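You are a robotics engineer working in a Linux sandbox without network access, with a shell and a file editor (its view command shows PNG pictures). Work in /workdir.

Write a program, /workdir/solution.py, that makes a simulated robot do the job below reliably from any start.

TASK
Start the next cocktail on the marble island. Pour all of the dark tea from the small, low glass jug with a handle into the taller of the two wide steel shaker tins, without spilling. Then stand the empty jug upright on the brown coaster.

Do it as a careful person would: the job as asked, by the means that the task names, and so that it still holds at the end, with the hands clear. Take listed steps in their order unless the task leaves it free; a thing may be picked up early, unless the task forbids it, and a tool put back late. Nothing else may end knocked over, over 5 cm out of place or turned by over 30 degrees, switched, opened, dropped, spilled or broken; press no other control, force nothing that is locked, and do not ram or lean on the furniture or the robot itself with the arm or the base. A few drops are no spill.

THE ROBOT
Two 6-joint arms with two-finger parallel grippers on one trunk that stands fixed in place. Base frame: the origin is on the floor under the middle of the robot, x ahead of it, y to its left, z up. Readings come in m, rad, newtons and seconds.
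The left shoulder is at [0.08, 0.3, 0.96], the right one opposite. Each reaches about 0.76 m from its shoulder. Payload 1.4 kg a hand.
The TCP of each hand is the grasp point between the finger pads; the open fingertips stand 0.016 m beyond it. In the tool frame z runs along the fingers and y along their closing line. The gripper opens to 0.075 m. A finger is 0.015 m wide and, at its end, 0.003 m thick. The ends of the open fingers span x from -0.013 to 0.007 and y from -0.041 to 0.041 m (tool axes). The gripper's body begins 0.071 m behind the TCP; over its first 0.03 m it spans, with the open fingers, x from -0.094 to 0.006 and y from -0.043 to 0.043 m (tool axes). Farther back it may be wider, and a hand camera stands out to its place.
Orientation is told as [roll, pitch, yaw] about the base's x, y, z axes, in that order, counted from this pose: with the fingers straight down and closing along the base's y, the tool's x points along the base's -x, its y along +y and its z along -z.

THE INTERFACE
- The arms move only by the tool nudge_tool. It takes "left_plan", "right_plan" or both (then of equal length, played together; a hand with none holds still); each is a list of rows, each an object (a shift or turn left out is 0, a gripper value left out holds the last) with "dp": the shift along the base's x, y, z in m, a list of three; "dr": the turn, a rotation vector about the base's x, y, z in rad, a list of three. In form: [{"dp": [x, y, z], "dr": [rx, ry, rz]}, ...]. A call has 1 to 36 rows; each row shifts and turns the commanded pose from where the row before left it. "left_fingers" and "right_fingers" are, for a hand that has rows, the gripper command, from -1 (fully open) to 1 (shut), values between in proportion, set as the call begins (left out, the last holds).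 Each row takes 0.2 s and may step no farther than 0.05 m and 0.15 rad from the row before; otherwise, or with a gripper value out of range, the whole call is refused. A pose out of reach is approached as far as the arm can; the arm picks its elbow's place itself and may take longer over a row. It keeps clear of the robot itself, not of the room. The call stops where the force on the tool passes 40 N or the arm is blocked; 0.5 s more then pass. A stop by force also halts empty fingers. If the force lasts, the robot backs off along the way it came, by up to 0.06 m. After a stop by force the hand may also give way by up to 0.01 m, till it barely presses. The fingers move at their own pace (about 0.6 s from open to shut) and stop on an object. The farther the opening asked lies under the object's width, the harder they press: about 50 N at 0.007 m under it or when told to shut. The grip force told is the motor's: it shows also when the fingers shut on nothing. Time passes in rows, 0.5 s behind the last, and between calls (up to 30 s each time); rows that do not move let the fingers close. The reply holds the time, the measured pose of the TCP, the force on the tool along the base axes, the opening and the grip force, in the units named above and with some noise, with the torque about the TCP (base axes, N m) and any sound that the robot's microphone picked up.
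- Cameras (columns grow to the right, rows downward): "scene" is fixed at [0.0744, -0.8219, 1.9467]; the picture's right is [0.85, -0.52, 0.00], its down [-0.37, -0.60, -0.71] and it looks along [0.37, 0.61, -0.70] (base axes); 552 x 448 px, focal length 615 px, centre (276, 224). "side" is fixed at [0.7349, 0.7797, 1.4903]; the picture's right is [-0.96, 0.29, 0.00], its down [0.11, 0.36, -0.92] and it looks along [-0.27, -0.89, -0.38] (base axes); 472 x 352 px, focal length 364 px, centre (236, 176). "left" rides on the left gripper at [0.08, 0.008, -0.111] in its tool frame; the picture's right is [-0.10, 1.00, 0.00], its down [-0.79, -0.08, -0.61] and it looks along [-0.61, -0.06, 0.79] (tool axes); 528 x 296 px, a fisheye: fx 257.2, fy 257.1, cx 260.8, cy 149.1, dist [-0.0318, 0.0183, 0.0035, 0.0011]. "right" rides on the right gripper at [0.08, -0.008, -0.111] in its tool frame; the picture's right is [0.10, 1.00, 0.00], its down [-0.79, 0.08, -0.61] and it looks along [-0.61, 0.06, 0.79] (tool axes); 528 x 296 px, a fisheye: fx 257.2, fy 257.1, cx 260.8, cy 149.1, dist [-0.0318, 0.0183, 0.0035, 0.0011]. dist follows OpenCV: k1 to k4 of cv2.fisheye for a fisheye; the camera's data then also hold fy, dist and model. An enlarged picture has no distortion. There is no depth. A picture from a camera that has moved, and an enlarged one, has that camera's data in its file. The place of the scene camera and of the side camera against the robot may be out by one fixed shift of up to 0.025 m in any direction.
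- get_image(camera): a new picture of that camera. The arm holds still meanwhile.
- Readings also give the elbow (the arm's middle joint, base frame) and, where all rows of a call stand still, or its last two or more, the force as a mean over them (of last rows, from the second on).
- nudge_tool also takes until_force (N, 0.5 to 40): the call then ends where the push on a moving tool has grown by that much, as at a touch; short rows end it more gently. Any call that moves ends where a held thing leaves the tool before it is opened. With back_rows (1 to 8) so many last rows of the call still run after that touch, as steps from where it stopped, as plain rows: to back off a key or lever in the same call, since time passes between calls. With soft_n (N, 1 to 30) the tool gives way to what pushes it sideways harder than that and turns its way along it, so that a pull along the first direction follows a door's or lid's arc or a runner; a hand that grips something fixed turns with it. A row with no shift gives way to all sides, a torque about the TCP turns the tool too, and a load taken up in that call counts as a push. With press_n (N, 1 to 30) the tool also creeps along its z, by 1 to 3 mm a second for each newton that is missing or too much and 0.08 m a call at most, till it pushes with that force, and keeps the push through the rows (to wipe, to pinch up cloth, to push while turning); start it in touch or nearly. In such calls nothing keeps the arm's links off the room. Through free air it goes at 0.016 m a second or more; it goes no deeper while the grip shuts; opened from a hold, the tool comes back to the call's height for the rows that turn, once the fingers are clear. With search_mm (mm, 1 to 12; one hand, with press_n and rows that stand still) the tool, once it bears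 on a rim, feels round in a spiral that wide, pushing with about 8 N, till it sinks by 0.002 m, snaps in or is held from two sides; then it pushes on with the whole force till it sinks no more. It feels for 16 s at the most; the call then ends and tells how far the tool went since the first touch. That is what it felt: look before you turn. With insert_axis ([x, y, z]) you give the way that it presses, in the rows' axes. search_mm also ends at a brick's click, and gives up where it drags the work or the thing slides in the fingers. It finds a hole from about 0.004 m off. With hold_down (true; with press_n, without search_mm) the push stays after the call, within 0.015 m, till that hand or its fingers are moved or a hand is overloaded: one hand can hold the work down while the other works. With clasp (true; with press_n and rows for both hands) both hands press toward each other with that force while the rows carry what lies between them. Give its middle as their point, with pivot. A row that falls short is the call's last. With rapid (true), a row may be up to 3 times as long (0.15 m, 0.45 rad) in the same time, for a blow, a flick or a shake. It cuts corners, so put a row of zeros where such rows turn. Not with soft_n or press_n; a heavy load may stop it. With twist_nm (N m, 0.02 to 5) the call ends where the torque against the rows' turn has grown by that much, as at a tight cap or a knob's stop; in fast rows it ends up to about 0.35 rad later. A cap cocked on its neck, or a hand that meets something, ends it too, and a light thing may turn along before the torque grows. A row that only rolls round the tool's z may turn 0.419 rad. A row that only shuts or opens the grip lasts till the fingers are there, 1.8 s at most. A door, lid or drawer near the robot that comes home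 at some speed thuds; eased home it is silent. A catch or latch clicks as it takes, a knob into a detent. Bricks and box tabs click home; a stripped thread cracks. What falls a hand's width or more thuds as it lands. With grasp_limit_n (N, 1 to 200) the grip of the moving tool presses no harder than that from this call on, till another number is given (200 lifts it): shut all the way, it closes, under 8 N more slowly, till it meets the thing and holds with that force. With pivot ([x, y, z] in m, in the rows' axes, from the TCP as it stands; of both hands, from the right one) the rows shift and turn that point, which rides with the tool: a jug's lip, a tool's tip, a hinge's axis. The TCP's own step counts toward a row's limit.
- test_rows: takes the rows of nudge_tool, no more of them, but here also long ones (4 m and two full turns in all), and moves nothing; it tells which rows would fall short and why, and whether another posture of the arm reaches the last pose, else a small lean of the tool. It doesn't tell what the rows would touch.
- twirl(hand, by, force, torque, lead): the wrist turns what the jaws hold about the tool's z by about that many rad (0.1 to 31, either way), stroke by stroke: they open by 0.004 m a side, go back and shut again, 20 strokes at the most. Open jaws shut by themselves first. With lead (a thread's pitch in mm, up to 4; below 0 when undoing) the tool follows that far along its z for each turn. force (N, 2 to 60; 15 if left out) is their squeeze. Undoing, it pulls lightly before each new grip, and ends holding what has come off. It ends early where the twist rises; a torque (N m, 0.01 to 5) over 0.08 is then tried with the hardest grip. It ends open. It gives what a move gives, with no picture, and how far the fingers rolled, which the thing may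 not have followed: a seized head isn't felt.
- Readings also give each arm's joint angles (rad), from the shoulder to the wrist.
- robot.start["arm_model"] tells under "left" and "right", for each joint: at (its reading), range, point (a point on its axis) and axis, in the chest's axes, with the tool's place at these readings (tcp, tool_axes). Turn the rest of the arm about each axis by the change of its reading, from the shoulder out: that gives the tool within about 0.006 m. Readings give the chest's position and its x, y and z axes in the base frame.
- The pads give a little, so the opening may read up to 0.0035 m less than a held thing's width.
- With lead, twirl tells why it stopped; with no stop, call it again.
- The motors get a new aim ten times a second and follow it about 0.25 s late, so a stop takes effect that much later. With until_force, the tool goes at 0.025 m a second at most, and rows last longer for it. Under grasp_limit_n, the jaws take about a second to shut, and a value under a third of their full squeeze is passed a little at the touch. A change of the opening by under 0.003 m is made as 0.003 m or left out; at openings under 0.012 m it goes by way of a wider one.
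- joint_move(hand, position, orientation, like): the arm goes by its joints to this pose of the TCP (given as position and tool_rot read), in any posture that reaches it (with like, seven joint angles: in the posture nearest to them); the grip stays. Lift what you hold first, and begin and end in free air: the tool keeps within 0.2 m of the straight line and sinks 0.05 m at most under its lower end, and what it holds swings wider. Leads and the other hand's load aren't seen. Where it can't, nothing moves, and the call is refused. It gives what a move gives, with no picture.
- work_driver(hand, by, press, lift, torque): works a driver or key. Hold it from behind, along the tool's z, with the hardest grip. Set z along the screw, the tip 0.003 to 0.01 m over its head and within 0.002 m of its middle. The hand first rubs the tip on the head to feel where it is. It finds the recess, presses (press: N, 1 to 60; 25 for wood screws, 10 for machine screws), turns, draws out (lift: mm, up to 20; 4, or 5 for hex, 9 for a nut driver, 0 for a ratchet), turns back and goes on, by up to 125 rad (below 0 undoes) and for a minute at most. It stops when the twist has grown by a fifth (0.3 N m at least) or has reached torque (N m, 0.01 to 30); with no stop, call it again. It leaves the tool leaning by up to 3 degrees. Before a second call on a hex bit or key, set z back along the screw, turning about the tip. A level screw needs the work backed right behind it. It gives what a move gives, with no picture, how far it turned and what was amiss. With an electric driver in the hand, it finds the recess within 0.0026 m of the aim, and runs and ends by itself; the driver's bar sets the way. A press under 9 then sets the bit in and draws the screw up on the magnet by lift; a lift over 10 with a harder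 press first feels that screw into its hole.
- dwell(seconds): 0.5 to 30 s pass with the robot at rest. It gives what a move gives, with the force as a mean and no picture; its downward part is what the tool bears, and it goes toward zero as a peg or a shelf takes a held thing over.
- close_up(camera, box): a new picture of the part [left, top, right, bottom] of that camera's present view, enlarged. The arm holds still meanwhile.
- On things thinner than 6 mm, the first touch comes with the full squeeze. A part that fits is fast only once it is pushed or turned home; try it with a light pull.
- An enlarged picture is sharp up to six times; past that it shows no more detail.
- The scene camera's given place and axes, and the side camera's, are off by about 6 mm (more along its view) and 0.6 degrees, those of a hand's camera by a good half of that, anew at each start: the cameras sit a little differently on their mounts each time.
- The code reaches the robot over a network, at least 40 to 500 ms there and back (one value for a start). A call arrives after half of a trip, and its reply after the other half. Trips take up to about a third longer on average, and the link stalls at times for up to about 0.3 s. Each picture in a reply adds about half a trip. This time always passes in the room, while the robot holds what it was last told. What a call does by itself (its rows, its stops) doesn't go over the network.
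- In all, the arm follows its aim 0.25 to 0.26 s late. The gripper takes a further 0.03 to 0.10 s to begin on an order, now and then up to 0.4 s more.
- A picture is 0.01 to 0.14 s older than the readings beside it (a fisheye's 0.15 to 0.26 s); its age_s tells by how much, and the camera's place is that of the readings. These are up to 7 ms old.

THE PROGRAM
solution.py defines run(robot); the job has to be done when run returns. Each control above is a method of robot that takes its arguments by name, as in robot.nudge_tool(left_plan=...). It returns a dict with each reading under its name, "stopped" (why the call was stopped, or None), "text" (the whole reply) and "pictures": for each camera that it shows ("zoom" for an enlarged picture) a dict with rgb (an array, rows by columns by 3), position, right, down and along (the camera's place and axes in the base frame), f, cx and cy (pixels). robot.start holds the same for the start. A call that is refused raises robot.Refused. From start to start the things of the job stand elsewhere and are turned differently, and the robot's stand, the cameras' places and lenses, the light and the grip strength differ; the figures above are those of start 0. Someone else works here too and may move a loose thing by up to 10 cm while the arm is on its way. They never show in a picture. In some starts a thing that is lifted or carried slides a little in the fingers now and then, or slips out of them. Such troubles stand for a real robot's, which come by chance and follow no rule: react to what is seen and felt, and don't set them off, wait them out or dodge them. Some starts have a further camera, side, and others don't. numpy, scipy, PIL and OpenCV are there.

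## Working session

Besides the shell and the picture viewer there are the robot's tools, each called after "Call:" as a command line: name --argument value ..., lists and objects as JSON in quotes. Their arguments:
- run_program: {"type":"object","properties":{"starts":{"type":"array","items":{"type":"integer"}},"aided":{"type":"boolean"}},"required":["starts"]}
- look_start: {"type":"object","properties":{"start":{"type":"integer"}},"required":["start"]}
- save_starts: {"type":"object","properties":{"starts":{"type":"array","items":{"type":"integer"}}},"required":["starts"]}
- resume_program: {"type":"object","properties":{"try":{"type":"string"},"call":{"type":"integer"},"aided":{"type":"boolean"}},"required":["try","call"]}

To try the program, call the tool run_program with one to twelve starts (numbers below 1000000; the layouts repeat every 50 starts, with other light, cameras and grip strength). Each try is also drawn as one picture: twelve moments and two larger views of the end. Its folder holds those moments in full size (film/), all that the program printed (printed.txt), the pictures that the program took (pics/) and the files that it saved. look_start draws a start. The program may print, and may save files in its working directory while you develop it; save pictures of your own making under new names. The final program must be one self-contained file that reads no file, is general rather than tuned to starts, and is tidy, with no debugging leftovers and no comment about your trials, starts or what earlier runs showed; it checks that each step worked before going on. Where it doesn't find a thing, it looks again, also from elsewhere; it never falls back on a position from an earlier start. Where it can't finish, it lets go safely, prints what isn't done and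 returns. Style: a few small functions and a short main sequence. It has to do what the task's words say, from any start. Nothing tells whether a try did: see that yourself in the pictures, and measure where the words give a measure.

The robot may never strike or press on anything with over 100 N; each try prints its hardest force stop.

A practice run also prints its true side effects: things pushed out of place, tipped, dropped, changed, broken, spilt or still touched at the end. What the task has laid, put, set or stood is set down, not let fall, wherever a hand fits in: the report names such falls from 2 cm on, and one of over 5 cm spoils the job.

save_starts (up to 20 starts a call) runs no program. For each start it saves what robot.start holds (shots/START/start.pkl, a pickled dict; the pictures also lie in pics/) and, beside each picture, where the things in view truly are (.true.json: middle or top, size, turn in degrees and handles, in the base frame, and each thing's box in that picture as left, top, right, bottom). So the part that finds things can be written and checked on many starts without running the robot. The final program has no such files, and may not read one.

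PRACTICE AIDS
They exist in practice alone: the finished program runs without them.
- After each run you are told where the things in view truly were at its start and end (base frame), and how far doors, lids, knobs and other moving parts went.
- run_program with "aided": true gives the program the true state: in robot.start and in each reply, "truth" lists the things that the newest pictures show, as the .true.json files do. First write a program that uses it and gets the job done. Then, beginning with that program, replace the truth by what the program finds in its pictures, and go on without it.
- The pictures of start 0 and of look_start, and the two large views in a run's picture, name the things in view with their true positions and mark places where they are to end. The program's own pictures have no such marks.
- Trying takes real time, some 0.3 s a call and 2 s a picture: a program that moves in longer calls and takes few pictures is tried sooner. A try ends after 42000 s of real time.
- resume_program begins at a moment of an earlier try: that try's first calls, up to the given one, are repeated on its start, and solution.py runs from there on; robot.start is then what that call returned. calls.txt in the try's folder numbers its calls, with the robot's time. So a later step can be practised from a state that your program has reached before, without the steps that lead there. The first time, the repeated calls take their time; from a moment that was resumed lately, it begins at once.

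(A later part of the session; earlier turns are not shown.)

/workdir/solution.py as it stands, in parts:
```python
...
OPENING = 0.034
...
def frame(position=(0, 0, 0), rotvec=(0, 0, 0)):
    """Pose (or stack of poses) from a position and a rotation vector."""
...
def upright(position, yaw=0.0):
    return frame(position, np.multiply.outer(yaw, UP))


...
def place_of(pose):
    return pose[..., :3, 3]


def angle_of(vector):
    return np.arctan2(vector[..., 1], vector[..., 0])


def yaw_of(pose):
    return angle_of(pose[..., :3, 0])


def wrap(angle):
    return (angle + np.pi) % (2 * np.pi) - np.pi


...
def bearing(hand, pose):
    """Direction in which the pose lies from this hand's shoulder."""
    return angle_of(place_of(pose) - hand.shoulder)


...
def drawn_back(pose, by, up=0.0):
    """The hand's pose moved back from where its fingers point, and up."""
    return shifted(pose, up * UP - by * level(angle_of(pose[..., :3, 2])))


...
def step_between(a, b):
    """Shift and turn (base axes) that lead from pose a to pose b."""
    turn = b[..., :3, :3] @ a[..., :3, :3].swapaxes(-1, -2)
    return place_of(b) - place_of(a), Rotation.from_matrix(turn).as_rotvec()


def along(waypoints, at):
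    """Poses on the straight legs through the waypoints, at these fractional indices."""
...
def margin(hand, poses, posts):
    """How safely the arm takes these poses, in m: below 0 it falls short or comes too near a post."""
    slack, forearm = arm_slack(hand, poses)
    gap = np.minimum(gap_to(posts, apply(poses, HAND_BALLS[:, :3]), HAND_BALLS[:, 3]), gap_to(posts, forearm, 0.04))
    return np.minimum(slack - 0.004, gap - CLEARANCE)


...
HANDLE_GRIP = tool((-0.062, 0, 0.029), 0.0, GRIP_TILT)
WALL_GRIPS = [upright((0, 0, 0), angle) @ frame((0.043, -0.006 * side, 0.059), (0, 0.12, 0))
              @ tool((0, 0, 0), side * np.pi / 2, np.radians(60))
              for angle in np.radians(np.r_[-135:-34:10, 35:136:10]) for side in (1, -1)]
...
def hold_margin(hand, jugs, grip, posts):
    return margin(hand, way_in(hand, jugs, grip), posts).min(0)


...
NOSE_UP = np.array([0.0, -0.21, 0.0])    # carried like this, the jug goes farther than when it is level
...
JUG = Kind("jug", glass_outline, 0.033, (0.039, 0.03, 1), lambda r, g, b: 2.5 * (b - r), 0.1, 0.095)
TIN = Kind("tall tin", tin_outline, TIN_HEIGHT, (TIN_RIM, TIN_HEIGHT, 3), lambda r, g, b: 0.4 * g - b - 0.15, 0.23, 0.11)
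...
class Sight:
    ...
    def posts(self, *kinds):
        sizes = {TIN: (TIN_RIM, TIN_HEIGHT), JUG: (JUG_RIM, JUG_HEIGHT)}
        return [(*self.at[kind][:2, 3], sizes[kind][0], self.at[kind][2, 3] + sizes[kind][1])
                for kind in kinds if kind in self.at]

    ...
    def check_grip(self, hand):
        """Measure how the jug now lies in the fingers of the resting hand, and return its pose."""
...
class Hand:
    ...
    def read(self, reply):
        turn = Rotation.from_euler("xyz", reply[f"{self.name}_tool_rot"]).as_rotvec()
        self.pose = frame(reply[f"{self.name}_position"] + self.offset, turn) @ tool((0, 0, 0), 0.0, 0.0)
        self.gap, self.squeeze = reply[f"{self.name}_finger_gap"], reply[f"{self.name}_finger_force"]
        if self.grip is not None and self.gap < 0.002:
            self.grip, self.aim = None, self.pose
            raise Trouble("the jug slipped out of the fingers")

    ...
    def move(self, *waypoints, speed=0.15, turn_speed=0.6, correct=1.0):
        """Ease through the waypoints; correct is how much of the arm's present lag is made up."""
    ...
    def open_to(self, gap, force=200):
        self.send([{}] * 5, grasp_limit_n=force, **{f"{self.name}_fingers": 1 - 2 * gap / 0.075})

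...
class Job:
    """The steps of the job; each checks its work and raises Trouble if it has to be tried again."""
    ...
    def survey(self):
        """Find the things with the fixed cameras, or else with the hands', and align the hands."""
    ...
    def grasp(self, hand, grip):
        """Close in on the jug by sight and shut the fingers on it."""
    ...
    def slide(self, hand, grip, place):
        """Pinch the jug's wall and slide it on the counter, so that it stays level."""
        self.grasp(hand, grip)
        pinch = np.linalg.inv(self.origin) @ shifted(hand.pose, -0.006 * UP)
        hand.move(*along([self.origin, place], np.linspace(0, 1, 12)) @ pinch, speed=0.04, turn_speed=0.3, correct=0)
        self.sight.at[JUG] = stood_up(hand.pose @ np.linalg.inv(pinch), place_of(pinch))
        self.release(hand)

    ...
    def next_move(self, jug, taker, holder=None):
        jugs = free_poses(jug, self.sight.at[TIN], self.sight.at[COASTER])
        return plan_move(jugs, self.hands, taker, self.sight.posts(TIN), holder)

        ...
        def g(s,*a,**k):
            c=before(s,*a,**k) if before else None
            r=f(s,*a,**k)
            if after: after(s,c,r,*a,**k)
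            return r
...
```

```bash
cd /workdir; grep -E "PATH|PRINT|take|grip q" runs/032_start4/text.txt | head -8 | cut -c1-140; python brief.py '032_*' | grep -A1 -E "== 032_start(1|6|8|9|10|11|12)$" | cut -c1-1100
```

```text
 26    36 take left W 34 off [18, -14, 8]
 52    75 take right H 35 off [3, -24, -11]
 69   105   #19 grip q0.16 [0, 1, 1] rot [-1.0, 5.0, 0.0] gap 0.0065 true tilt 7 z 0.926 p 67 tea 0.11
 70   109   PATH 177 z 146
 70   109 PRINT Trouble while pouring the tea into the tall tin: the jug slipped out of the fingers.
 86   113 take left W 31 off [14, -19, 2]
104   153 PRINT Trouble while pouring the tea into the tall tin: the left arm has no clear way.
117   167 take left W -106 off [14, -19, 2]
== 032_start1
take right H 11 off [12,-5,-12] | miss [1,-1,0] 7 55 | g4t.27 | g5t.20 | stage 19 [-2,7,3] lag [-4,0,3] | g4t.21 | stage 28 [3,5,-18] lag [2,1,-10] | g4t.13 | stage 68 [7,3,-7] lag [5,-1,0] | g4t.08 | stage 89 [5,5,4] lag [4,1,6] | g4t.01 | stage 121 [3,3,15] lag [0,1,13] | g5t-.04 | land | #25 scene coaster s20 q0.1 REJECT g[-6,-25,-11] t[10,-14,-11] yNone | #26 side coaster s20 q0.19  g[-4,-12,-1] t[12,-2,-1] yNone | g3t.03 | down [-13,-8,-2,1] | put off by [-2,1,-6] | #30 right coaster s13 q0.19  g[-3,-1,1] t[9,-3,1] yNone | final [-3,-2,6]
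== 032_start10
take left H 96 off [17,3,-5] | miss [1,0,-1] 6 51 | g1t.33 | down [-12,-2,0] | put off by [-2,1,0] | take right H 71 off [9,6,1] | #14 right jug s13 q0.22  g[0,-5,-1] t[23,0,0] y-5 | #16 right jug s8 q0.18  g[0,-2,-1] t[23,3,-1] y-5 | miss [3,3,2] 7 52 | g4t.08 | g3t.21 | stage 19 [-15,3,-13] lag [-5,-2,0] | g3t.15 | stage 26 [-1,9,-22] lag [4,1,-11] | g3t.13 | stage 66 [-1,9,-3] lag [7,2,5] | g4t.08 | stage 85 [-3,14,8] lag [2,1,14] | g3t.02 | stage 116 [-4,9,9] lag [2,-1,13] | g4t-.04 | land | g4t.00 | down [-9,-2,0] | put off by [-1,-2,2] | #36 right coaster s13 q0.18  g[-1,-5,3] t[19,-1,3] yNone | final [-1,-3,6]
== 032_start11
take left H 56 off [16,14,-12] | miss [0,-2,-3] 6 54 | g7t.18 | down [-12,-8,-2,0] | put off by [-3,2,-8] | take right H 76 off [16,-13,-10] | miss [0,0,1] 6 53 | g2(#17 q0.18 [-2,-2,24] [-2.0,2.0,-0.0])t.18 | down [-2,-2,0] | PRINT Trouble while pouring the tea into the tall tin: the jug slid in the fingers as it was lifted. | let_go | take right H 90 off [13,-1,-9] | miss [0,0,0] 6 53 | g4t.05 | g-2t.21 | #29 right tall tin s8 q0.22  g[-1,-10,-2] t[13,-3,-2] yNone | stage 21 [-1,8,-4] lag [-2,0,-1] | g-1t.19 | stage 29 [6,0,-17] lag [4,2,-10] | g-1t.13 | stage 70 [11,-1,1] lag [6,0,4] | g-1t.07 | stage 90 [2,2,9] lag [3,0,9] | g-2t-.01 | stage 121 [1,0,19] lag [0,0,15] | g-1t-.03 | land | #39 scene coaster s20 q0.16  g[-3,-6,8] t[17,1,8] yNone | #40 right coaster s13 q0.28  g[-1,21,5] t[19,27,5] yNone | g0t.02 | down [-8,-5,-2,0] | put off by [0,2,0] | final [-1,5,6]
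== 032_start12
take right W 50 off [-5,8,-6] | #9 right jug s8 q0.22  g[2,-1,3] t[0,7,4] y5 | miss [1,-7,10] 7 60 | slid 90.0 -> 39.0 wanted 39 | take right H 75 off [-16,-1,-3] | miss [4,-2,4] 5 60 | g2t.17 | g3t.23 | #21 right tall tin s8 q0.22  g[-8,-2,-10] t[-9,3,-10] yNone | stage 24 [1,-6,9] lag [-3,-1,-1] | g3t.15 | stage 33 [1,-7,-11] lag [5,1,-9] | g2t.17 | stage 74 [1,-7,9] lag [7,1,5] | g3t.01 | stage 94 [-3,-6,16] lag [1,-1,12] | g2t.01 | stage 123 [-3,-6,11] lag [2,0,9] | g2t-.03 | land | #31 scene coaster s20 q0.08 REJECT g[32,34,35] t[28,33,35] yNone | #32 side coaster s20 q0.19  g[17,9,5] t[13,8,5] yNone | #33 side coaster s20 q0.08 REJECT g[-24,3,-10] t[-138,-31,-10] yNone | #34 side coaster s20 q0.07 REJECT g[-9,-1,2] t[-121,21,2] yNone | g2t.02 | down [-7,-2,0] | put off by [-3,-1,2] | #38 right coaster s13 q0.19  g[1,-3,0] t[8,7,0] yNone | final [-4,0,6]
--
== 032_start6
take left H 91 off [-6,-17,-6] | miss [0,0,0] 6 56 | g2t.47 | down [-13,-2,0] | put off by [-4,-1,2] | take right H 48 off [4,-27,-4] | miss [0,0,0] 6 56 | g5t.06 | g2t.21 | #21 scene tall tin s20 q0.19  g[0,0,0] t[3,-16,0] yNone | #22 scene tall tin s20 q0.09 REJECT g[3,-1,-4] t[-138,21,-4] yNone | #23 scene tall tin s20 q0.09 REJECT g[7,-28,0] t[-10,54,0] yNone | stage 25 [4,-1,-7] lag [1,-1,-4] | g2t.14 | stage 33 [1,2,-1] lag [1,1,1] | g4t.15 | stage 70 [14,-1,-7] lag [11,1,-7] | g4t.10 | stage 91 [5,1,9] lag [4,1,7] | g4t-.01 | stage 122 [1,-3,20] lag [0,0,17] | g2t-.03 | land | #34 scene coaster s20 q0.15  g[0,-1,0] t[5,-18,0] yNone | down [-13,-1,0] | put off by [-4,1,2] | take left H 67 off [-1,-13,-8] | miss [2,-1,2] 5 56 | g4t.00 | g1t.01 | down [-7,-8,-1,0] | put off by [1,0,-2] | final [5,3,6]
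== 032_start8
take left W 70 off [-8,-1,2] | miss [-1,-1,1] 7 57 | slid 90.0 -> 54.0 wanted 52 | take right H 39 off [-3,3,6] | miss [0,2,1] 6 57 | g0t.38 | g4t.17 | #21 scene tall tin s20 q0.14  g[-6,26,19] t[27,-58,19] yNone | stage 20 [-17,4,-9] lag [-6,-1,3] | g0t.16 | stage 29 [-3,5,-17] lag [4,2,-12] | g0t.10 | stage 70 [-5,4,2] lag [5,2,5] | g0t.10 | stage 91 [-8,4,14] lag [1,1,17] | g0t.02 | stage 120 [-4,4,3] lag [3,0,6] | g0t-.01 | land | g1t-.01 | down [-11,-3,0] | put off by [-1,1,4] | #36 right coaster s13 q0.19  g[0,-1,0] t[-2,1,0] yNone | final [-4,-2,6]
== 032_start9
take left W 50 off [-9,24,-14] | miss [-2,-4,3] 7 56 | slid 87.0 -> 19.0 wanted 27 | take right H 60 off [-23,8,-16] | miss [4,2,3] 6 56 | g5t.19 | g3t.17 | stage 19 [-6,5,-2] lag [-3,1,1] | g4t.15 | stage 27 [2,7,-20] lag [4,3,-12] | g5t.12 | stage 66 [6,7,-5] lag [5,2,3] | g5t.07 | stage 87 [4,8,7] lag [3,2,12] | g5t.00 | stage 116 [6,5,15] lag [1,-2,16] | g4t-.01 | land | #31 scene coaster s20 q0.14 REJECT g[15,-16,-42] t[-1,-5,-42] yNone | down [-8,-8,-1,1] | put off by [-1,1,-3] | take left H 68 off [-14,21,-7] | miss [2,-2,1] 6 56 | g4t.01 | g3t.02 | down [-7,-10,-4,-2,0] | put off by [4,2,-9] | final [4,1,6]
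```

```bash
cd /workdir; cat > exp3.py <<'E'

# ---- experiment: two-handed lift
def run(robot):
    TR={}; LASTR={}
    class R:
        Refused=robot.Refused; start=robot.start
        def __getattr__(s,n):
            def f(**k):
                r=getattr(robot,n)(**k); LASTR.update(r)
                for t in r.get('truth') or []: TR[t['name']]=t
                return r
            return f
    mm=lambda v:(1000*np.asarray(v)).round().astype(int).tolist()
    rb=R(); job=Job(rb); sight=job.sight; right,left=job.right,job.left
    for _ in range(4):
        job.survey(); hand,grip,goal=job.next_move(sight.at[JUG],right)
        if goal is None: break
        job.slide(hand,grip,goal)
    job.grasp(right,HANDLE_GRIP); jug=job.origin; right.grip=np.linalg.inv(jug)@right.pose
    top=upright((0.48,min(jug[1,3],0.02),1.13),yaw_of(jug))@frame(rotvec=NOSE_UP)
    grips=[g for g in WALL_GRIPS if g[1,3]>0 and g[0,2]>0]
    m=[min(hold_margin(left,jug,g,sight.posts(TIN)),margin(left,top@g,[])+0.03)-0.01*abs(wrap(angle_of((jug@g)[:3,2])-bearing(left,jug))) for g in grips]; g=grips[int(np.argmax(m))]
    print('yaw',round(np.degrees(yaw_of(jug))),'grip at',round(np.degrees(angle_of(place_of(g)))),mm(m),mm(margin(left,top@g,[])),mm(margin(right,top@right.grip,[])))
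    job.grasp(left,g); gl=np.linalg.inv(jug)@left.pose
    def tell(tag):
        right.read(LASTR); left.read(LASTR); sight.check_grip(right); j=TR['small glass jug']
        print(tag,'z',mm(j['foot_top_z'][0]-0.915),'t',j['tilt'],'y',j['yaw'],'g',mm(place_of(right.grip)-place_of(HANDLE_GRIP)),np.degrees(step_between(HANDLE_GRIP,right.grip)[1]).round().tolist(),'gap',right.gap,left.gap,round(right.squeeze),round(left.squeeze),'F',np.round(LASTR['right_wrist_force']).tolist(),np.round(LASTR['left_wrist_force']).tolist(),(LASTR['stopped'] or '')[:50])
    tell('shut')
    P=along([jug,top],np.linspace(0,1,8*4+1))
    rows=lambda Q:[{"dp": dp.tolist(), "dr": dr.tolist()} for dp, dr in zip(*step_between(Q[:-1], Q[1:]))]
    gr=np.linalg.inv(jug)@right.pose
    for k in range(8):
        Q=P[4*k:4*k+5]; rb.nudge_tool(right_plan=rows(Q@gr),left_plan=rows(Q@gl)); tell(k)
    left.aim=left.pose; left.open_to(0,force=3); tell('soft'); left.open_to(OPENING); tell('open')
    left.move(drawn_back(left.pose,0.015,0.03),drawn_back(left.pose,0.1,0.03),speed=0.06); tell('away')
    for k in range(6):
        rb.nudge_tool(right_plan=[{'dp':[0,-0.015*(-1)**(k//2),0]}]*5); tell('side')
E
cat src/[a-e]_*.py exp3.py > solution.py
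```

```text
(no output)
```

Call:
run_program --starts '[4,7,0]' --aided true

```text
start 4: the program ran to its end; ended at 182 s after 111 calls; force stops 0; side effects: spilled 4 ml or g; tea jug is still touched; something was spilt; picture: runs/033_start4/film.png
truly, at the start (base frame, m): small glass jug middle [0.568, 0.073, 0.948], turned 94.0 degrees; large shaker tin middle [0.635, -0.063, 1.003], turned -163.0 degrees; coaster middle [0.573, 0.27, 0.918], turned -18.0 degrees; tall cocktail glass middle [0.65, -0.373, 0.994], turned 90.0 degrees; ice cube middle [0.635, -0.367, 1.054], turned 71.0 degrees; tall cocktail glass middle [0.646, -0.472, 0.994], turned 90.0 degrees; ice cube middle [0.665, -0.364, 1.055], turned -56.0 degrees; vodka bottle middle [0.68, 0.393, 1.067], turned 82.0 degrees; ice cube middle [0.636, -0.465, 1.055], turned 70.0 degrees; ice cube middle [0.661, -0.473, 1.057], turned -94.0 degrees; long bar spoon middle [0.807, 0.223, 0.921], turned -175.0 degrees; black napkin middle [0.778, 0.176, 0.917], its own corners [[0.871, 0.11, 0.916], [0.872, 0.116, 0.917], [0.864, 0.114, 0.918], [0.864, 0.116, 0.919]], 26% lying open; steel jigger middle [0.814, 0.272, 0.976], turned 90.0 degrees; lime wedge middle [0.808, -0.391, 0.95], turned -130.0 degrees; chamomile tea cup middle [0.607, -0.678, 0.943], turned 90.0 degrees; island barware drawer middle [0.748, 0.075, 0.763], slid to 0.0 (shut 0.0, open 0.4)
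truly, at the end (base frame, m): small glass jug middle [0.447, -0.122, 1.127], turned 10.0 degrees; large shaker tin middle [0.635, -0.063, 1.003], turned -163.0 degrees; coaster middle [0.573, 0.27, 0.918], turned -18.0 degrees; ice cube middle [0.635, -0.367, 1.054], turned 71.0 degrees; ice cube middle [0.665, -0.364, 1.055], turned -56.0 degrees; tall cocktail glass middle [0.65, -0.373, 0.994], turned 90.0 degrees; ice cube middle [0.636, -0.465, 1.055], turned 70.0 degrees; wooden cork stopper middle [0.68, 0.393, 1.219], turned 82.0 degrees; ice cube middle [0.661, -0.473, 1.057], turned -94.0 degrees; tall cocktail glass middle [0.646, -0.472, 0.994], turned 90.0 degrees
truly, parts that move: island barware drawer slides from 0 (shut) to 400 (open) mm: 0 at the start, 0 to 0 on the way, 0 at the end
yaw 8 grip at 63 [71, 90, 97, 91, 86, 87, 82, 61, 39, -38, -78] 88 57
shut z -2 t 3 y 7.0 g [0, 1, 1] [-0.0, 6.0, 2.0] gap 0.0065 0.0071 58 58 F [-1.0, 1.0, 0.0] [2.0, -1.0, 2.0] 
0 z 1 t 5 y 7.0 g [-2, 1, 3] [-1.0, 6.0, 2.0] gap 0.0092 0.0065 1 58 F [2.0, 3.0, -2.0] [9.0, -3.0, -1.0] 
1 z 23 t 6 y 9.0 g [-4, 1, 5] [-1.0, 8.0, 0.0] gap 0.0061 0.0065 58 58 F [5.0, 6.0, -1.0] [7.0, -2.0, -0.0] 
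2 z 47 t 8 y 9.0 g [-2, 1, 9] [-0.0, 11.0, -0.0] gap 0.0053 0.0065 58 58 F [1.0, 2.0, -1.0] [4.0, 1.0, -4.0] 
3 z 72 t 10 y 9.0 g [-1, 1, 7] [-0.0, 10.0, 0.0] gap 0.0053 0.0063 58 58 F [-0.0, -3.0, -3.0] [2.0, 2.0, -4.0] 
4 z 97 t 11 y 10.0 g [0, 2, 6] [0.0, 9.0, 0.0] gap 0.0053 0.0065 58 58 F [2.0, 3.0, -1.0] [1.0, 2.0, -4.0] 
5 z 122 t 12 y 10.0 g [0, 2, 7] [1.0, 10.0, -0.0] gap 0.0053 0.0065 58 58 F [-1.0, -1.0, -4.0] [8.0, -1.0, -0.0] 
6 z 146 t 14 y 10.0 g [-1, 1, 7] [-0.0, 9.0, -1.0] gap 0.0053 0.0063 58 58 F [1.0, 2.0, -1.0] [3.0, 0.0, -3.0] 
7 z 172 t 15 y 10.0 g [-1, 1, 9] [-1.0, 10.0, -1.0] gap 0.0053 0.0063 58 58 F [-2.0, -2.0, -4.0] [3.0, 1.0, -3.0] 
soft z 172 t 15 y 11.0 g [-2, 1, 9] [-0.0, 10.0, -1.0] gap 0.0053 0.0071 58 7 F [-1.0, -1.0, -4.0] [4.0, 0.0, -2.0] 
open z 168 t 15 y 11.0 g [-2, 1, 9] [-1.0, 11.0, -0.0] gap 0.0053 0.0342 58 0 F [-1.0, -1.0, -3.0] [-1.0, -0.0, -1.0] 
away z 169 t 10 y 22.0 g [-1, 1, 6] [0.0, 6.0, -0.0] gap 0.0053 0.0338 58 0 F [-15.0, 2.0, -2.0] [23.0, -5.0, 4.0] 
side z 163 t 11 y 10.0 g [-1, 1, 6] [0.0, 5.0, -0.0] gap 0.0053 0.0342 58 0 F [4.0, 7.0, 2.0] [-0.0, 2.0, -3.0] 
side z 166 t 10 y 10.0 g [-1, 1, 5] [0.0, 5.0, -0.0] gap 0.0053 0.0342 58 0 F [1.0, 4.0, 1.0] [-0.0, -1.0, -3.0] 
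side z 166 t 11 y 11.0 g [0, 1, 7] [1.0, 7.0, -0.0] gap 0.0053 0.0342 58 0 F [-3.0, -5.0, -8.0] [-0.0, 2.0, -3.0] 
side z 167 t 12 y 11.0 g [-1, 1, 7] [1.0, 7.0, -0.0] gap 0.0053 0.0342 58 0 F [-2.0, -7.0, -8.0] [-0.0, -0.0, -2.0] 
side z 163 t 11 y 10.0 g [-1, 1, 6] [0.0, 5.0, -0.0] gap 0.0053 0.0342 58 0 F [3.0, 6.0, 1.0] [-0.0, 2.0, -1.0] 
side z 166 t 10 y 10.0 g [-1, 1, 4] [0.0, 4.0, -0.0] gap 0.0053 0.0342 58 0 F [4.0, 4.0, 2.0] [-1.0, 1.0, -1.0]

start 7: the program crashed; ended at 113 s after 66 calls; force stops 0; side effects: tea jug is still touched; picture: runs/033_start7/film.png
truly, at the start (base frame, m): small glass jug middle [0.59, 0.043, 0.948], turned -90.0 degrees; large shaker tin middle [0.572, -0.222, 1.003], turned -126.0 degrees; coaster middle [0.545, 0.251, 0.918], turned -136.0 degrees; vodka bottle middle [0.68, 0.293, 1.067], turned 82.0 degrees; tall cocktail glass middle [0.65, -0.473, 0.994], turned 90.0 degrees; ice cube middle [0.635, -0.467, 1.054], turned 71.0 degrees; ice cube middle [0.665, -0.464, 1.055], turned -56.0 degrees; tall cocktail glass middle [0.646, -0.572, 0.994], turned 90.0 degrees; ice cube middle [0.636, -0.565, 1.055], turned 70.0 degrees; ice cube middle [0.661, -0.573, 1.057], turned -94.0 degrees; long bar spoon middle [0.807, 0.123, 0.921], turned -175.0 degrees; wooden cork stopper middle [0.68, 0.293, 1.219], turned 82.0 degrees; steel jigger middle [0.814, 0.172, 0.976], turned 90.0 degrees; black napkin middle [0.778, 0.076, 0.917], its own corners [[0.871, 0.01, 0.916], [0.872, 0.016, 0.917], [0.864, 0.014, 0.918], [0.864, 0.016, 0.919]], 26% lying open
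truly, at the end (base frame, m): small glass jug middle [0.571, 0.032, 0.951], turned 12.0 degrees; large shaker tin middle [0.572, -0.222, 1.003], turned -126.0 degrees; coaster middle [0.545, 0.251, 0.918], turned -136.0 degrees; long bar spoon middle [0.807, 0.123, 0.921], turned -175.0 degrees; black napkin middle [0.778, 0.076, 0.917], its own corners [[0.871, 0.01, 0.916], [0.872, 0.016, 0.917], [0.864, 0.014, 0.918], [0.864, 0.016, 0.919]], 26% lying open; vodka bottle middle [0.68, 0.293, 1.067], turned 82.0 degrees; wide glass lid middle [0.809, 0.066, 0.935], turned 90.0 degrees; small shaker tin middle [0.796, -0.037, 0.977], turned 90.0 degrees; steel jigger middle [0.814, 0.172, 0.976], turned 90.0 degrees; island barware drawer middle [0.748, -0.025, 0.763], slid to 0.0 (shut 0.0, open 0.4); wooden cork stopper middle [0.68, 0.293, 1.219], turned 82.0 degrees; blueberry middle [0.902, -0.028, 0.932], turned 165.0 degrees; blueberry middle [0.903, -0.041, 0.929], turned -41.0 degrees; blueberry middle [0.918, -0.005, 0.929], turned 53.0 degrees; blueberry middle [0.914, -0.02, 0.927], turned -133.0 degrees; blueberry middle [0.913, -0.051, 0.927], turned 85.0 degrees
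truly, parts that move: island barware drawer slides from 0 (shut) to 400 (open) mm: 0 at the start, 0 to 0 on the way, 0 at the end
yaw 14 grip at 63 [76, 96, 106, 101, 102, 83, 62, 46, -22, -66, -96] 91 84
Traceback (most recent call last):
  File "solution.py", line 998, in run
    job.grasp(left,g); gl=np.linalg.inv(jug)@left.pose
    ~~~~~~~~~^^^^^^^^
  File "solution.py", line 815, in grasp
    raise Trouble("the jug is no longer in front of the fingers")
<run_path>.Trouble: the jug is no longer in front of the fingers

start 0: the program crashed; ended at 68 s after 40 calls; force stops 0; side effects: tea jug is still touched; picture: runs/033_start0/film.png
truly, at the start (base frame, m): small glass jug middle [0.638, -0.047, 0.948], turned 21.0 degrees; large shaker tin middle [0.662, -0.213, 1.003], turned -32.0 degrees; coaster middle [0.591, 0.174, 0.918], turned 6.0 degrees; vodka bottle middle [0.73, 0.243, 1.067], turned 82.0 degrees; tall cocktail glass middle [0.7, -0.523, 0.994], turned 90.0 degrees; ice cube middle [0.685, -0.517, 1.054], turned 71.0 degrees; ice cube middle [0.715, -0.514, 1.055], turned -56.0 degrees
truly, at the end (base frame, m): small glass jug middle [0.639, -0.044, 0.949], turned 22.0 degrees; large shaker tin middle [0.662, -0.213, 1.003], turned -32.0 degrees; coaster middle [0.591, 0.174, 0.918], turned 6.0 degrees; black napkin middle [0.828, 0.026, 0.917], its own corners [[0.921, -0.04, 0.916], [0.922, -0.034, 0.917], [0.914, -0.036, 0.918], [0.914, -0.034, 0.919]], 26% lying open; small shaker tin middle [0.846, -0.087, 0.977], turned 90.0 degrees; long bar spoon middle [0.857, 0.073, 0.921], turned -175.0 degrees; vodka bottle middle [0.73, 0.243, 1.067], turned 82.0 degrees; island barware drawer middle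 [0.798, -0.075, 0.763], slid to 0.0 (shut 0.0, open 0.4); wide glass lid middle [0.859, 0.016, 0.935], turned 90.0 degrees; steel jigger middle [0.864, 0.122, 0.976], turned 90.0 degrees; wooden cork stopper middle [0.73, 0.243, 1.219], turned 82.0 degrees; sugar syrup cup middle [0.891, -0.244, 0.965], turned 90.0 degrees; blueberry middle [0.952, -0.078, 0.932], turned 165.0 degrees; blueberry middle [0.953, -0.091, 0.929], turned -41.0 degrees; blueberry middle [0.964, -0.07, 0.927], turned -133.0 degrees; blueberry middle [0.964, -0.083, 0.925], turned 27.0 degrees
truly, parts that move: island barware drawer slides from 0 (shut) to 400 (open) mm: 0 at the start, 0 to 0 on the way, 0 at the end
yaw 21 grip at 63 [-5, 7, 11, 8, -1, -21, -49, -87, -133, -181, -226] 28 102
Traceback (most recent call last):
  File "solution.py", line 998, in run
    job.grasp(left,g); gl=np.linalg.inv(jug)@left.pose
    ~~~~~~~~~^^^^^^^^
  File "solution.py", line 812, in grasp
    raise Trouble("the jug stands badly for this grip")
<run_path>.Trouble: the jug stands badly for this grip
```

View /workdir/runs/033_start4/film.png

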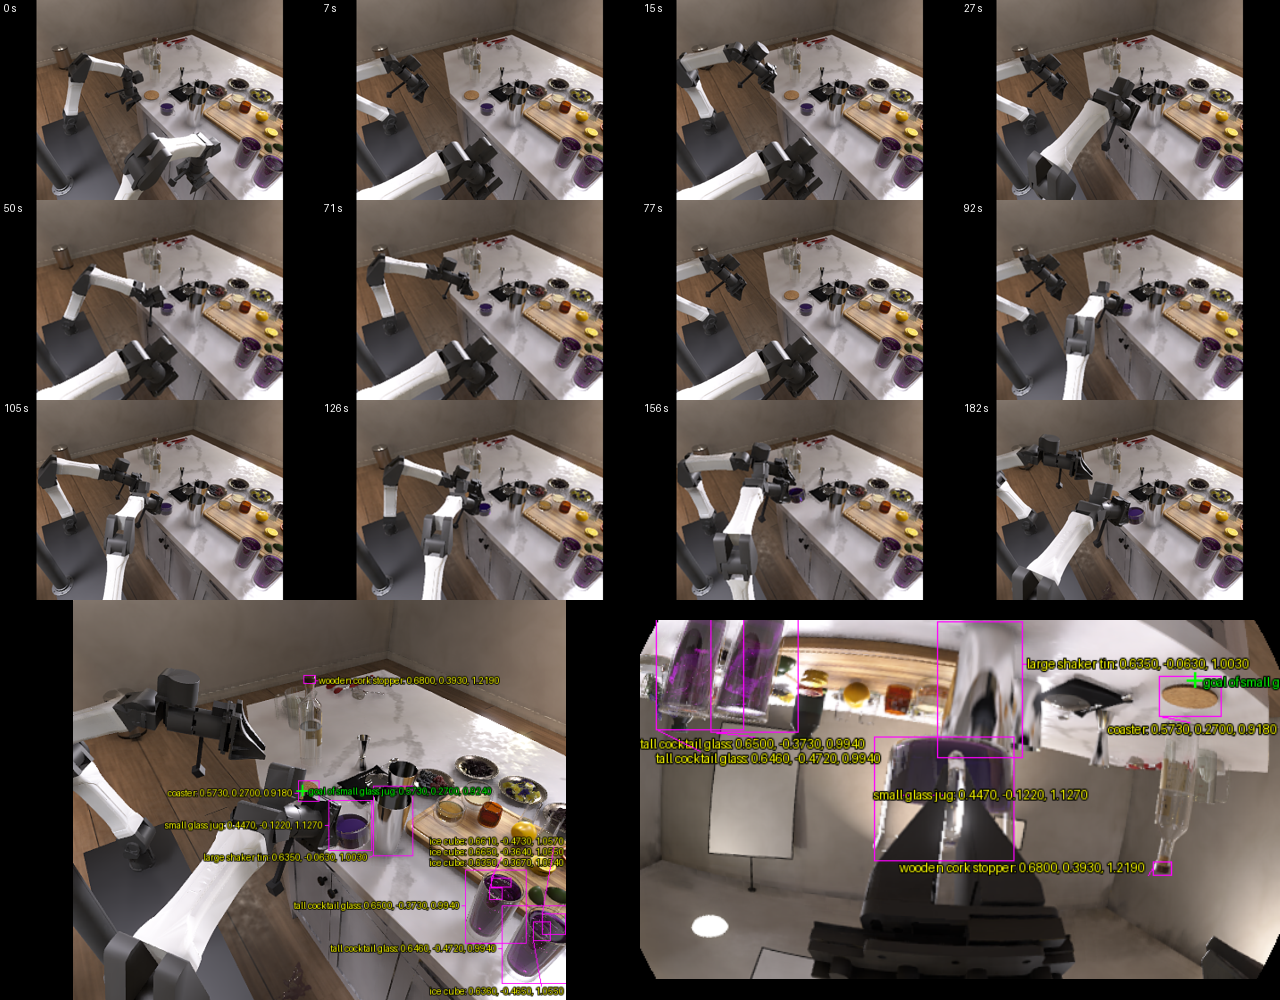

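```bash
cd /workdir; ls runs/033_start4/pics | tail -28 | tr '\n' ' '; ls runs/033_start4/film; cat mont.py | head -20
```

```text
102_zoom.json 102_zoom.png 104_zoom.json 104_zoom.png 106_zoom.json 106_zoom.png 109_zoom.json 109_zoom.png 111_zoom.json 111_zoom.png 113_zoom.json 113_zoom.png 116_zoom.json 116_zoom.png 118_zoom.json 118_zoom.png 121_zoom.json 121_zoom.png 123_zoom.json 123_zoom.png 125_zoom.json 125_zoom.png 128_zoom.json 128_zoom.png 130_zoom.json 130_zoom.png 132_zoom.json 132_zoom.png 00_0s.png
01_7s.png
02_15s.png
03_27s.png
04_50s.png
05_71s.png
06_77s.png
07_92s.png
08_105s.png
09_126s.png
10_156s.png
11_182s.png
import sys,cv2,numpy as np
def mont(ims,cols,out,scale=1):
    h=max(i.shape[0] for i in ims); w=max(i.shape[1] for i in ims)
    rows=(len(ims)+cols-1)//cols
    M=np.zeros((rows*h,cols*w,3),np.uint8)
    for k,i in enumerate(ims): M[k//cols*h:k//cols*h+i.shape[0],k%cols*w:k%cols*w+i.shape[1]]=i
    if scale!=1: M=cv2.resize(M,None,fx=scale,fy=scale,interpolation=cv2.INTER_AREA if scale<1 else cv2.INTER_CUBIC)
    cv2.imwrite(out,M)
if __name__=='__main__':
    ims=[]
    for f in sys.argv[4:]:
        i=cv2.imread(f); cv2.putText(i,f[-28:],(3,14),0,0.45,(0,255,255),1); ims.append(i)
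    mont(ims,int(sys.argv[2]),sys.argv[1],float(sys.argv[3]))
```

```bash
cd /workdir; export OMP_NUM_THREADS=1; f=$(ls runs/033_start7/pics/*_zoom.png | tail -3); g=$(ls runs/033_start4/pics/*_zoom.png | tail -21 | head -3); echo $f $g; python mont.py v/m.png 3 0.6 $f $g
```

```text
runs/033_start7/pics/075_zoom.png runs/033_start7/pics/077_zoom.png runs/033_start7/pics/080_zoom.png runs/033_start4/pics/079_zoom.png runs/033_start4/pics/081_zoom.png runs/033_start4/pics/084_zoom.png
```

View /workdir/v/m.png

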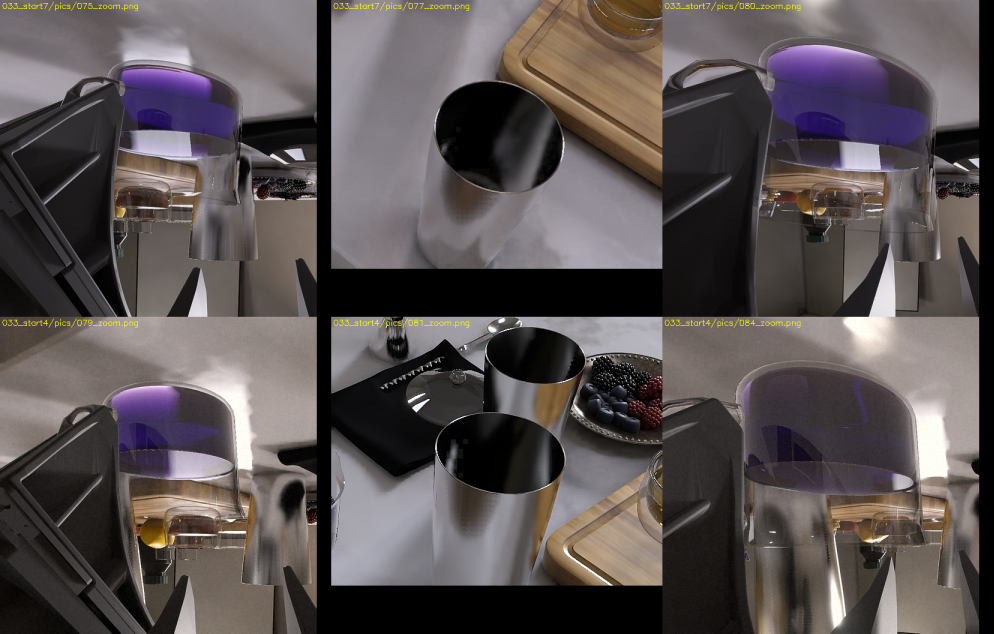

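```bash
cd /workdir; cp -r src src_v2; cat tplan.py; cat lay.py | head -30
```

```text
exec(open('src/a_geom.py').read())
import json,glob,time,sys
class H:
    def __init__(s,name,off=0): s.name=name; s.shoulder=SHOULDERS[name]+off; s.grip=None
def alltruth(i):
    T={}
    for f in glob.glob(f'shots/{i}/pics/*.true.json'):
        for t in json.load(open(f))['things']: T[t['name']]=t
    return T
def truth(i):
    T=alltruth(i)
    P=lambda n:np.array([*T[n]['centre'][:2],0.915]); y=np.radians(T['small glass jug']['yaw'])
    return upright(P('small glass jug')+0.01*level(y),y),upright(P('large shaker tin')),upright(P('coaster')),upright(P('vodka bottle'))
def route(h,a,goal,posts):
    routes=[[goal]]+[[drawn_in(h,a,f),drawn_in(h,goal,l),goal] for f,l in product((0,0.05,0.1,0.17),repeat=2)]
    r=np.array([path_risk(h,[a,*x],posts) for x in routes]); k=np.argmin(r[:,1]); return r[k,0],[a,*routes[k]]
if __name__=='__main__':
  worst=float(sys.argv[1])
  for i in range(40):
    jug,tin,co,bo=truth(i); posts=[(*place_of(tin)[:2],TIN_RIM,1.09)]; B=[(*place_of(bo)[:2],0.04,1.24)]
    L,R=H('left',worst*np.array([-0.008,0.012,-0.03])),H('right',worst*np.array([-0.008,-0.012,-0.03]))
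    def bgap(h,w):
        poses=along(w,np.linspace(0,len(w)-1,30)); return min(gap_to(B,apply(poses,HAND_BALLS[:,:3]),HAND_BALLS[:,3]).min(),gap_to(B,arm_slack(h,poses)[1],0.04).min())
    o=f'{i:2d} y{np.degrees(yaw_of(jug)):4.0f}'; bg=1; t0=time.time(); rt=1
    def fetch(taker):
        global jug,o,bg,rt
        for k in range(5):
            h,g,goal=plan_move(free_poses(jug,tin,co),[L,R],taker,posts)
            rest=tool(h.shoulder+(0.19,0,0.06),0.0,np.radians(25)); w=way_in(h,jug,g); h.grip=None
            m,p=route(h,rest,w[0],posts+[(*place_of(jug)[:2],JUG_RIM,0.981)]); rt=min(rt,m); bg=min(bg,bgap(h,p+list(w)))
            o+=f" {h.name[0]}{'H' if g is HANDLE_GRIP else 'W'}{hold_margin(h,jug,g,posts)*1000:.0f}"; h.grip=g
            if goal is None: return
            m,p=route(h,w[1],way_in(h,goal,g)[1],posts); rt=min(rt,m); bg=min(bg,bgap(h,p))
            o+=f">{hold_margin(h,goal,g,posts)*1000:.0f}"; jug=goal
    fetch(R); t0=time.time()-t0
    J,pm=plan_pour(R,tin,posts); G=HANDLE_GRIP
    r=[route(R,a,b,posts)[0]*1000 for a,b in ((way_in(R,jug,G)[0],overhead(R,jug)@G),(overhead(R,jug)@G,beside(R,tin)@G))]
    land,lm=plan_landing(R,co,posts); ll=plan_landing(L,co,posts)[1]
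    o=f'{o:34s} pour {pm*1000:3.0f} land {lm*1000:3.0f} {ll*1000:3.0f}'
    if lm<0.005:
        _,_,goal=plan_move(free_poses(jug,tin,co),[L,R],L,posts,R); o+=f" >{hold_margin(R,goal,G,posts)*1000:.0f}"; jug=goal; fetch(L)
    print(f'{o:70s} rt {min(rt*1000,*r):.0f} b {bg*1000:.0f}')
import pickle,json,glob,os,numpy as np
ids=sorted(int(x) for x in os.listdir('shots'))
for i in ids:
    s=pickle.load(open(f'shots/{i}/start.pkl','rb'))
    T={}
    for f in glob.glob(f'shots/{i}/pics/*.true.json'):
        for t in json.load(open(f))['things']: T[t['name']]=t
    o=f"{i:2d} "
    for n in ['small glass jug','large shaker tin','coaster','vodka bottle']:
        t=T.get(n)
        o+= f"{n[:5]} {t['centre']} y{t['yaw']:.0f} " if t else f'{n[:5]} NONE '
    j=T['small glass jug']
    print(o, j['size'], T['large shaker tin']['size'],T['coaster']['size'],j['foot_top_z'], 'side' in s['pictures'], [k for k in T if k not in['small glass jug','large shaker tin','coaster','vodka bottle','ice cube','tall cocktail glass']])
for i in ids:
    s=pickle.load(open(f'shots/{i}/start.pkl','rb'))
    p=s['pictures']['scene']
    print(i,p['position'],p['along'],p['f'],p['rgb'].shape,s['left_position'],s['chest position'], s['pictures']['side']['position'] if 'side' in s['pictures'] else '')
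```

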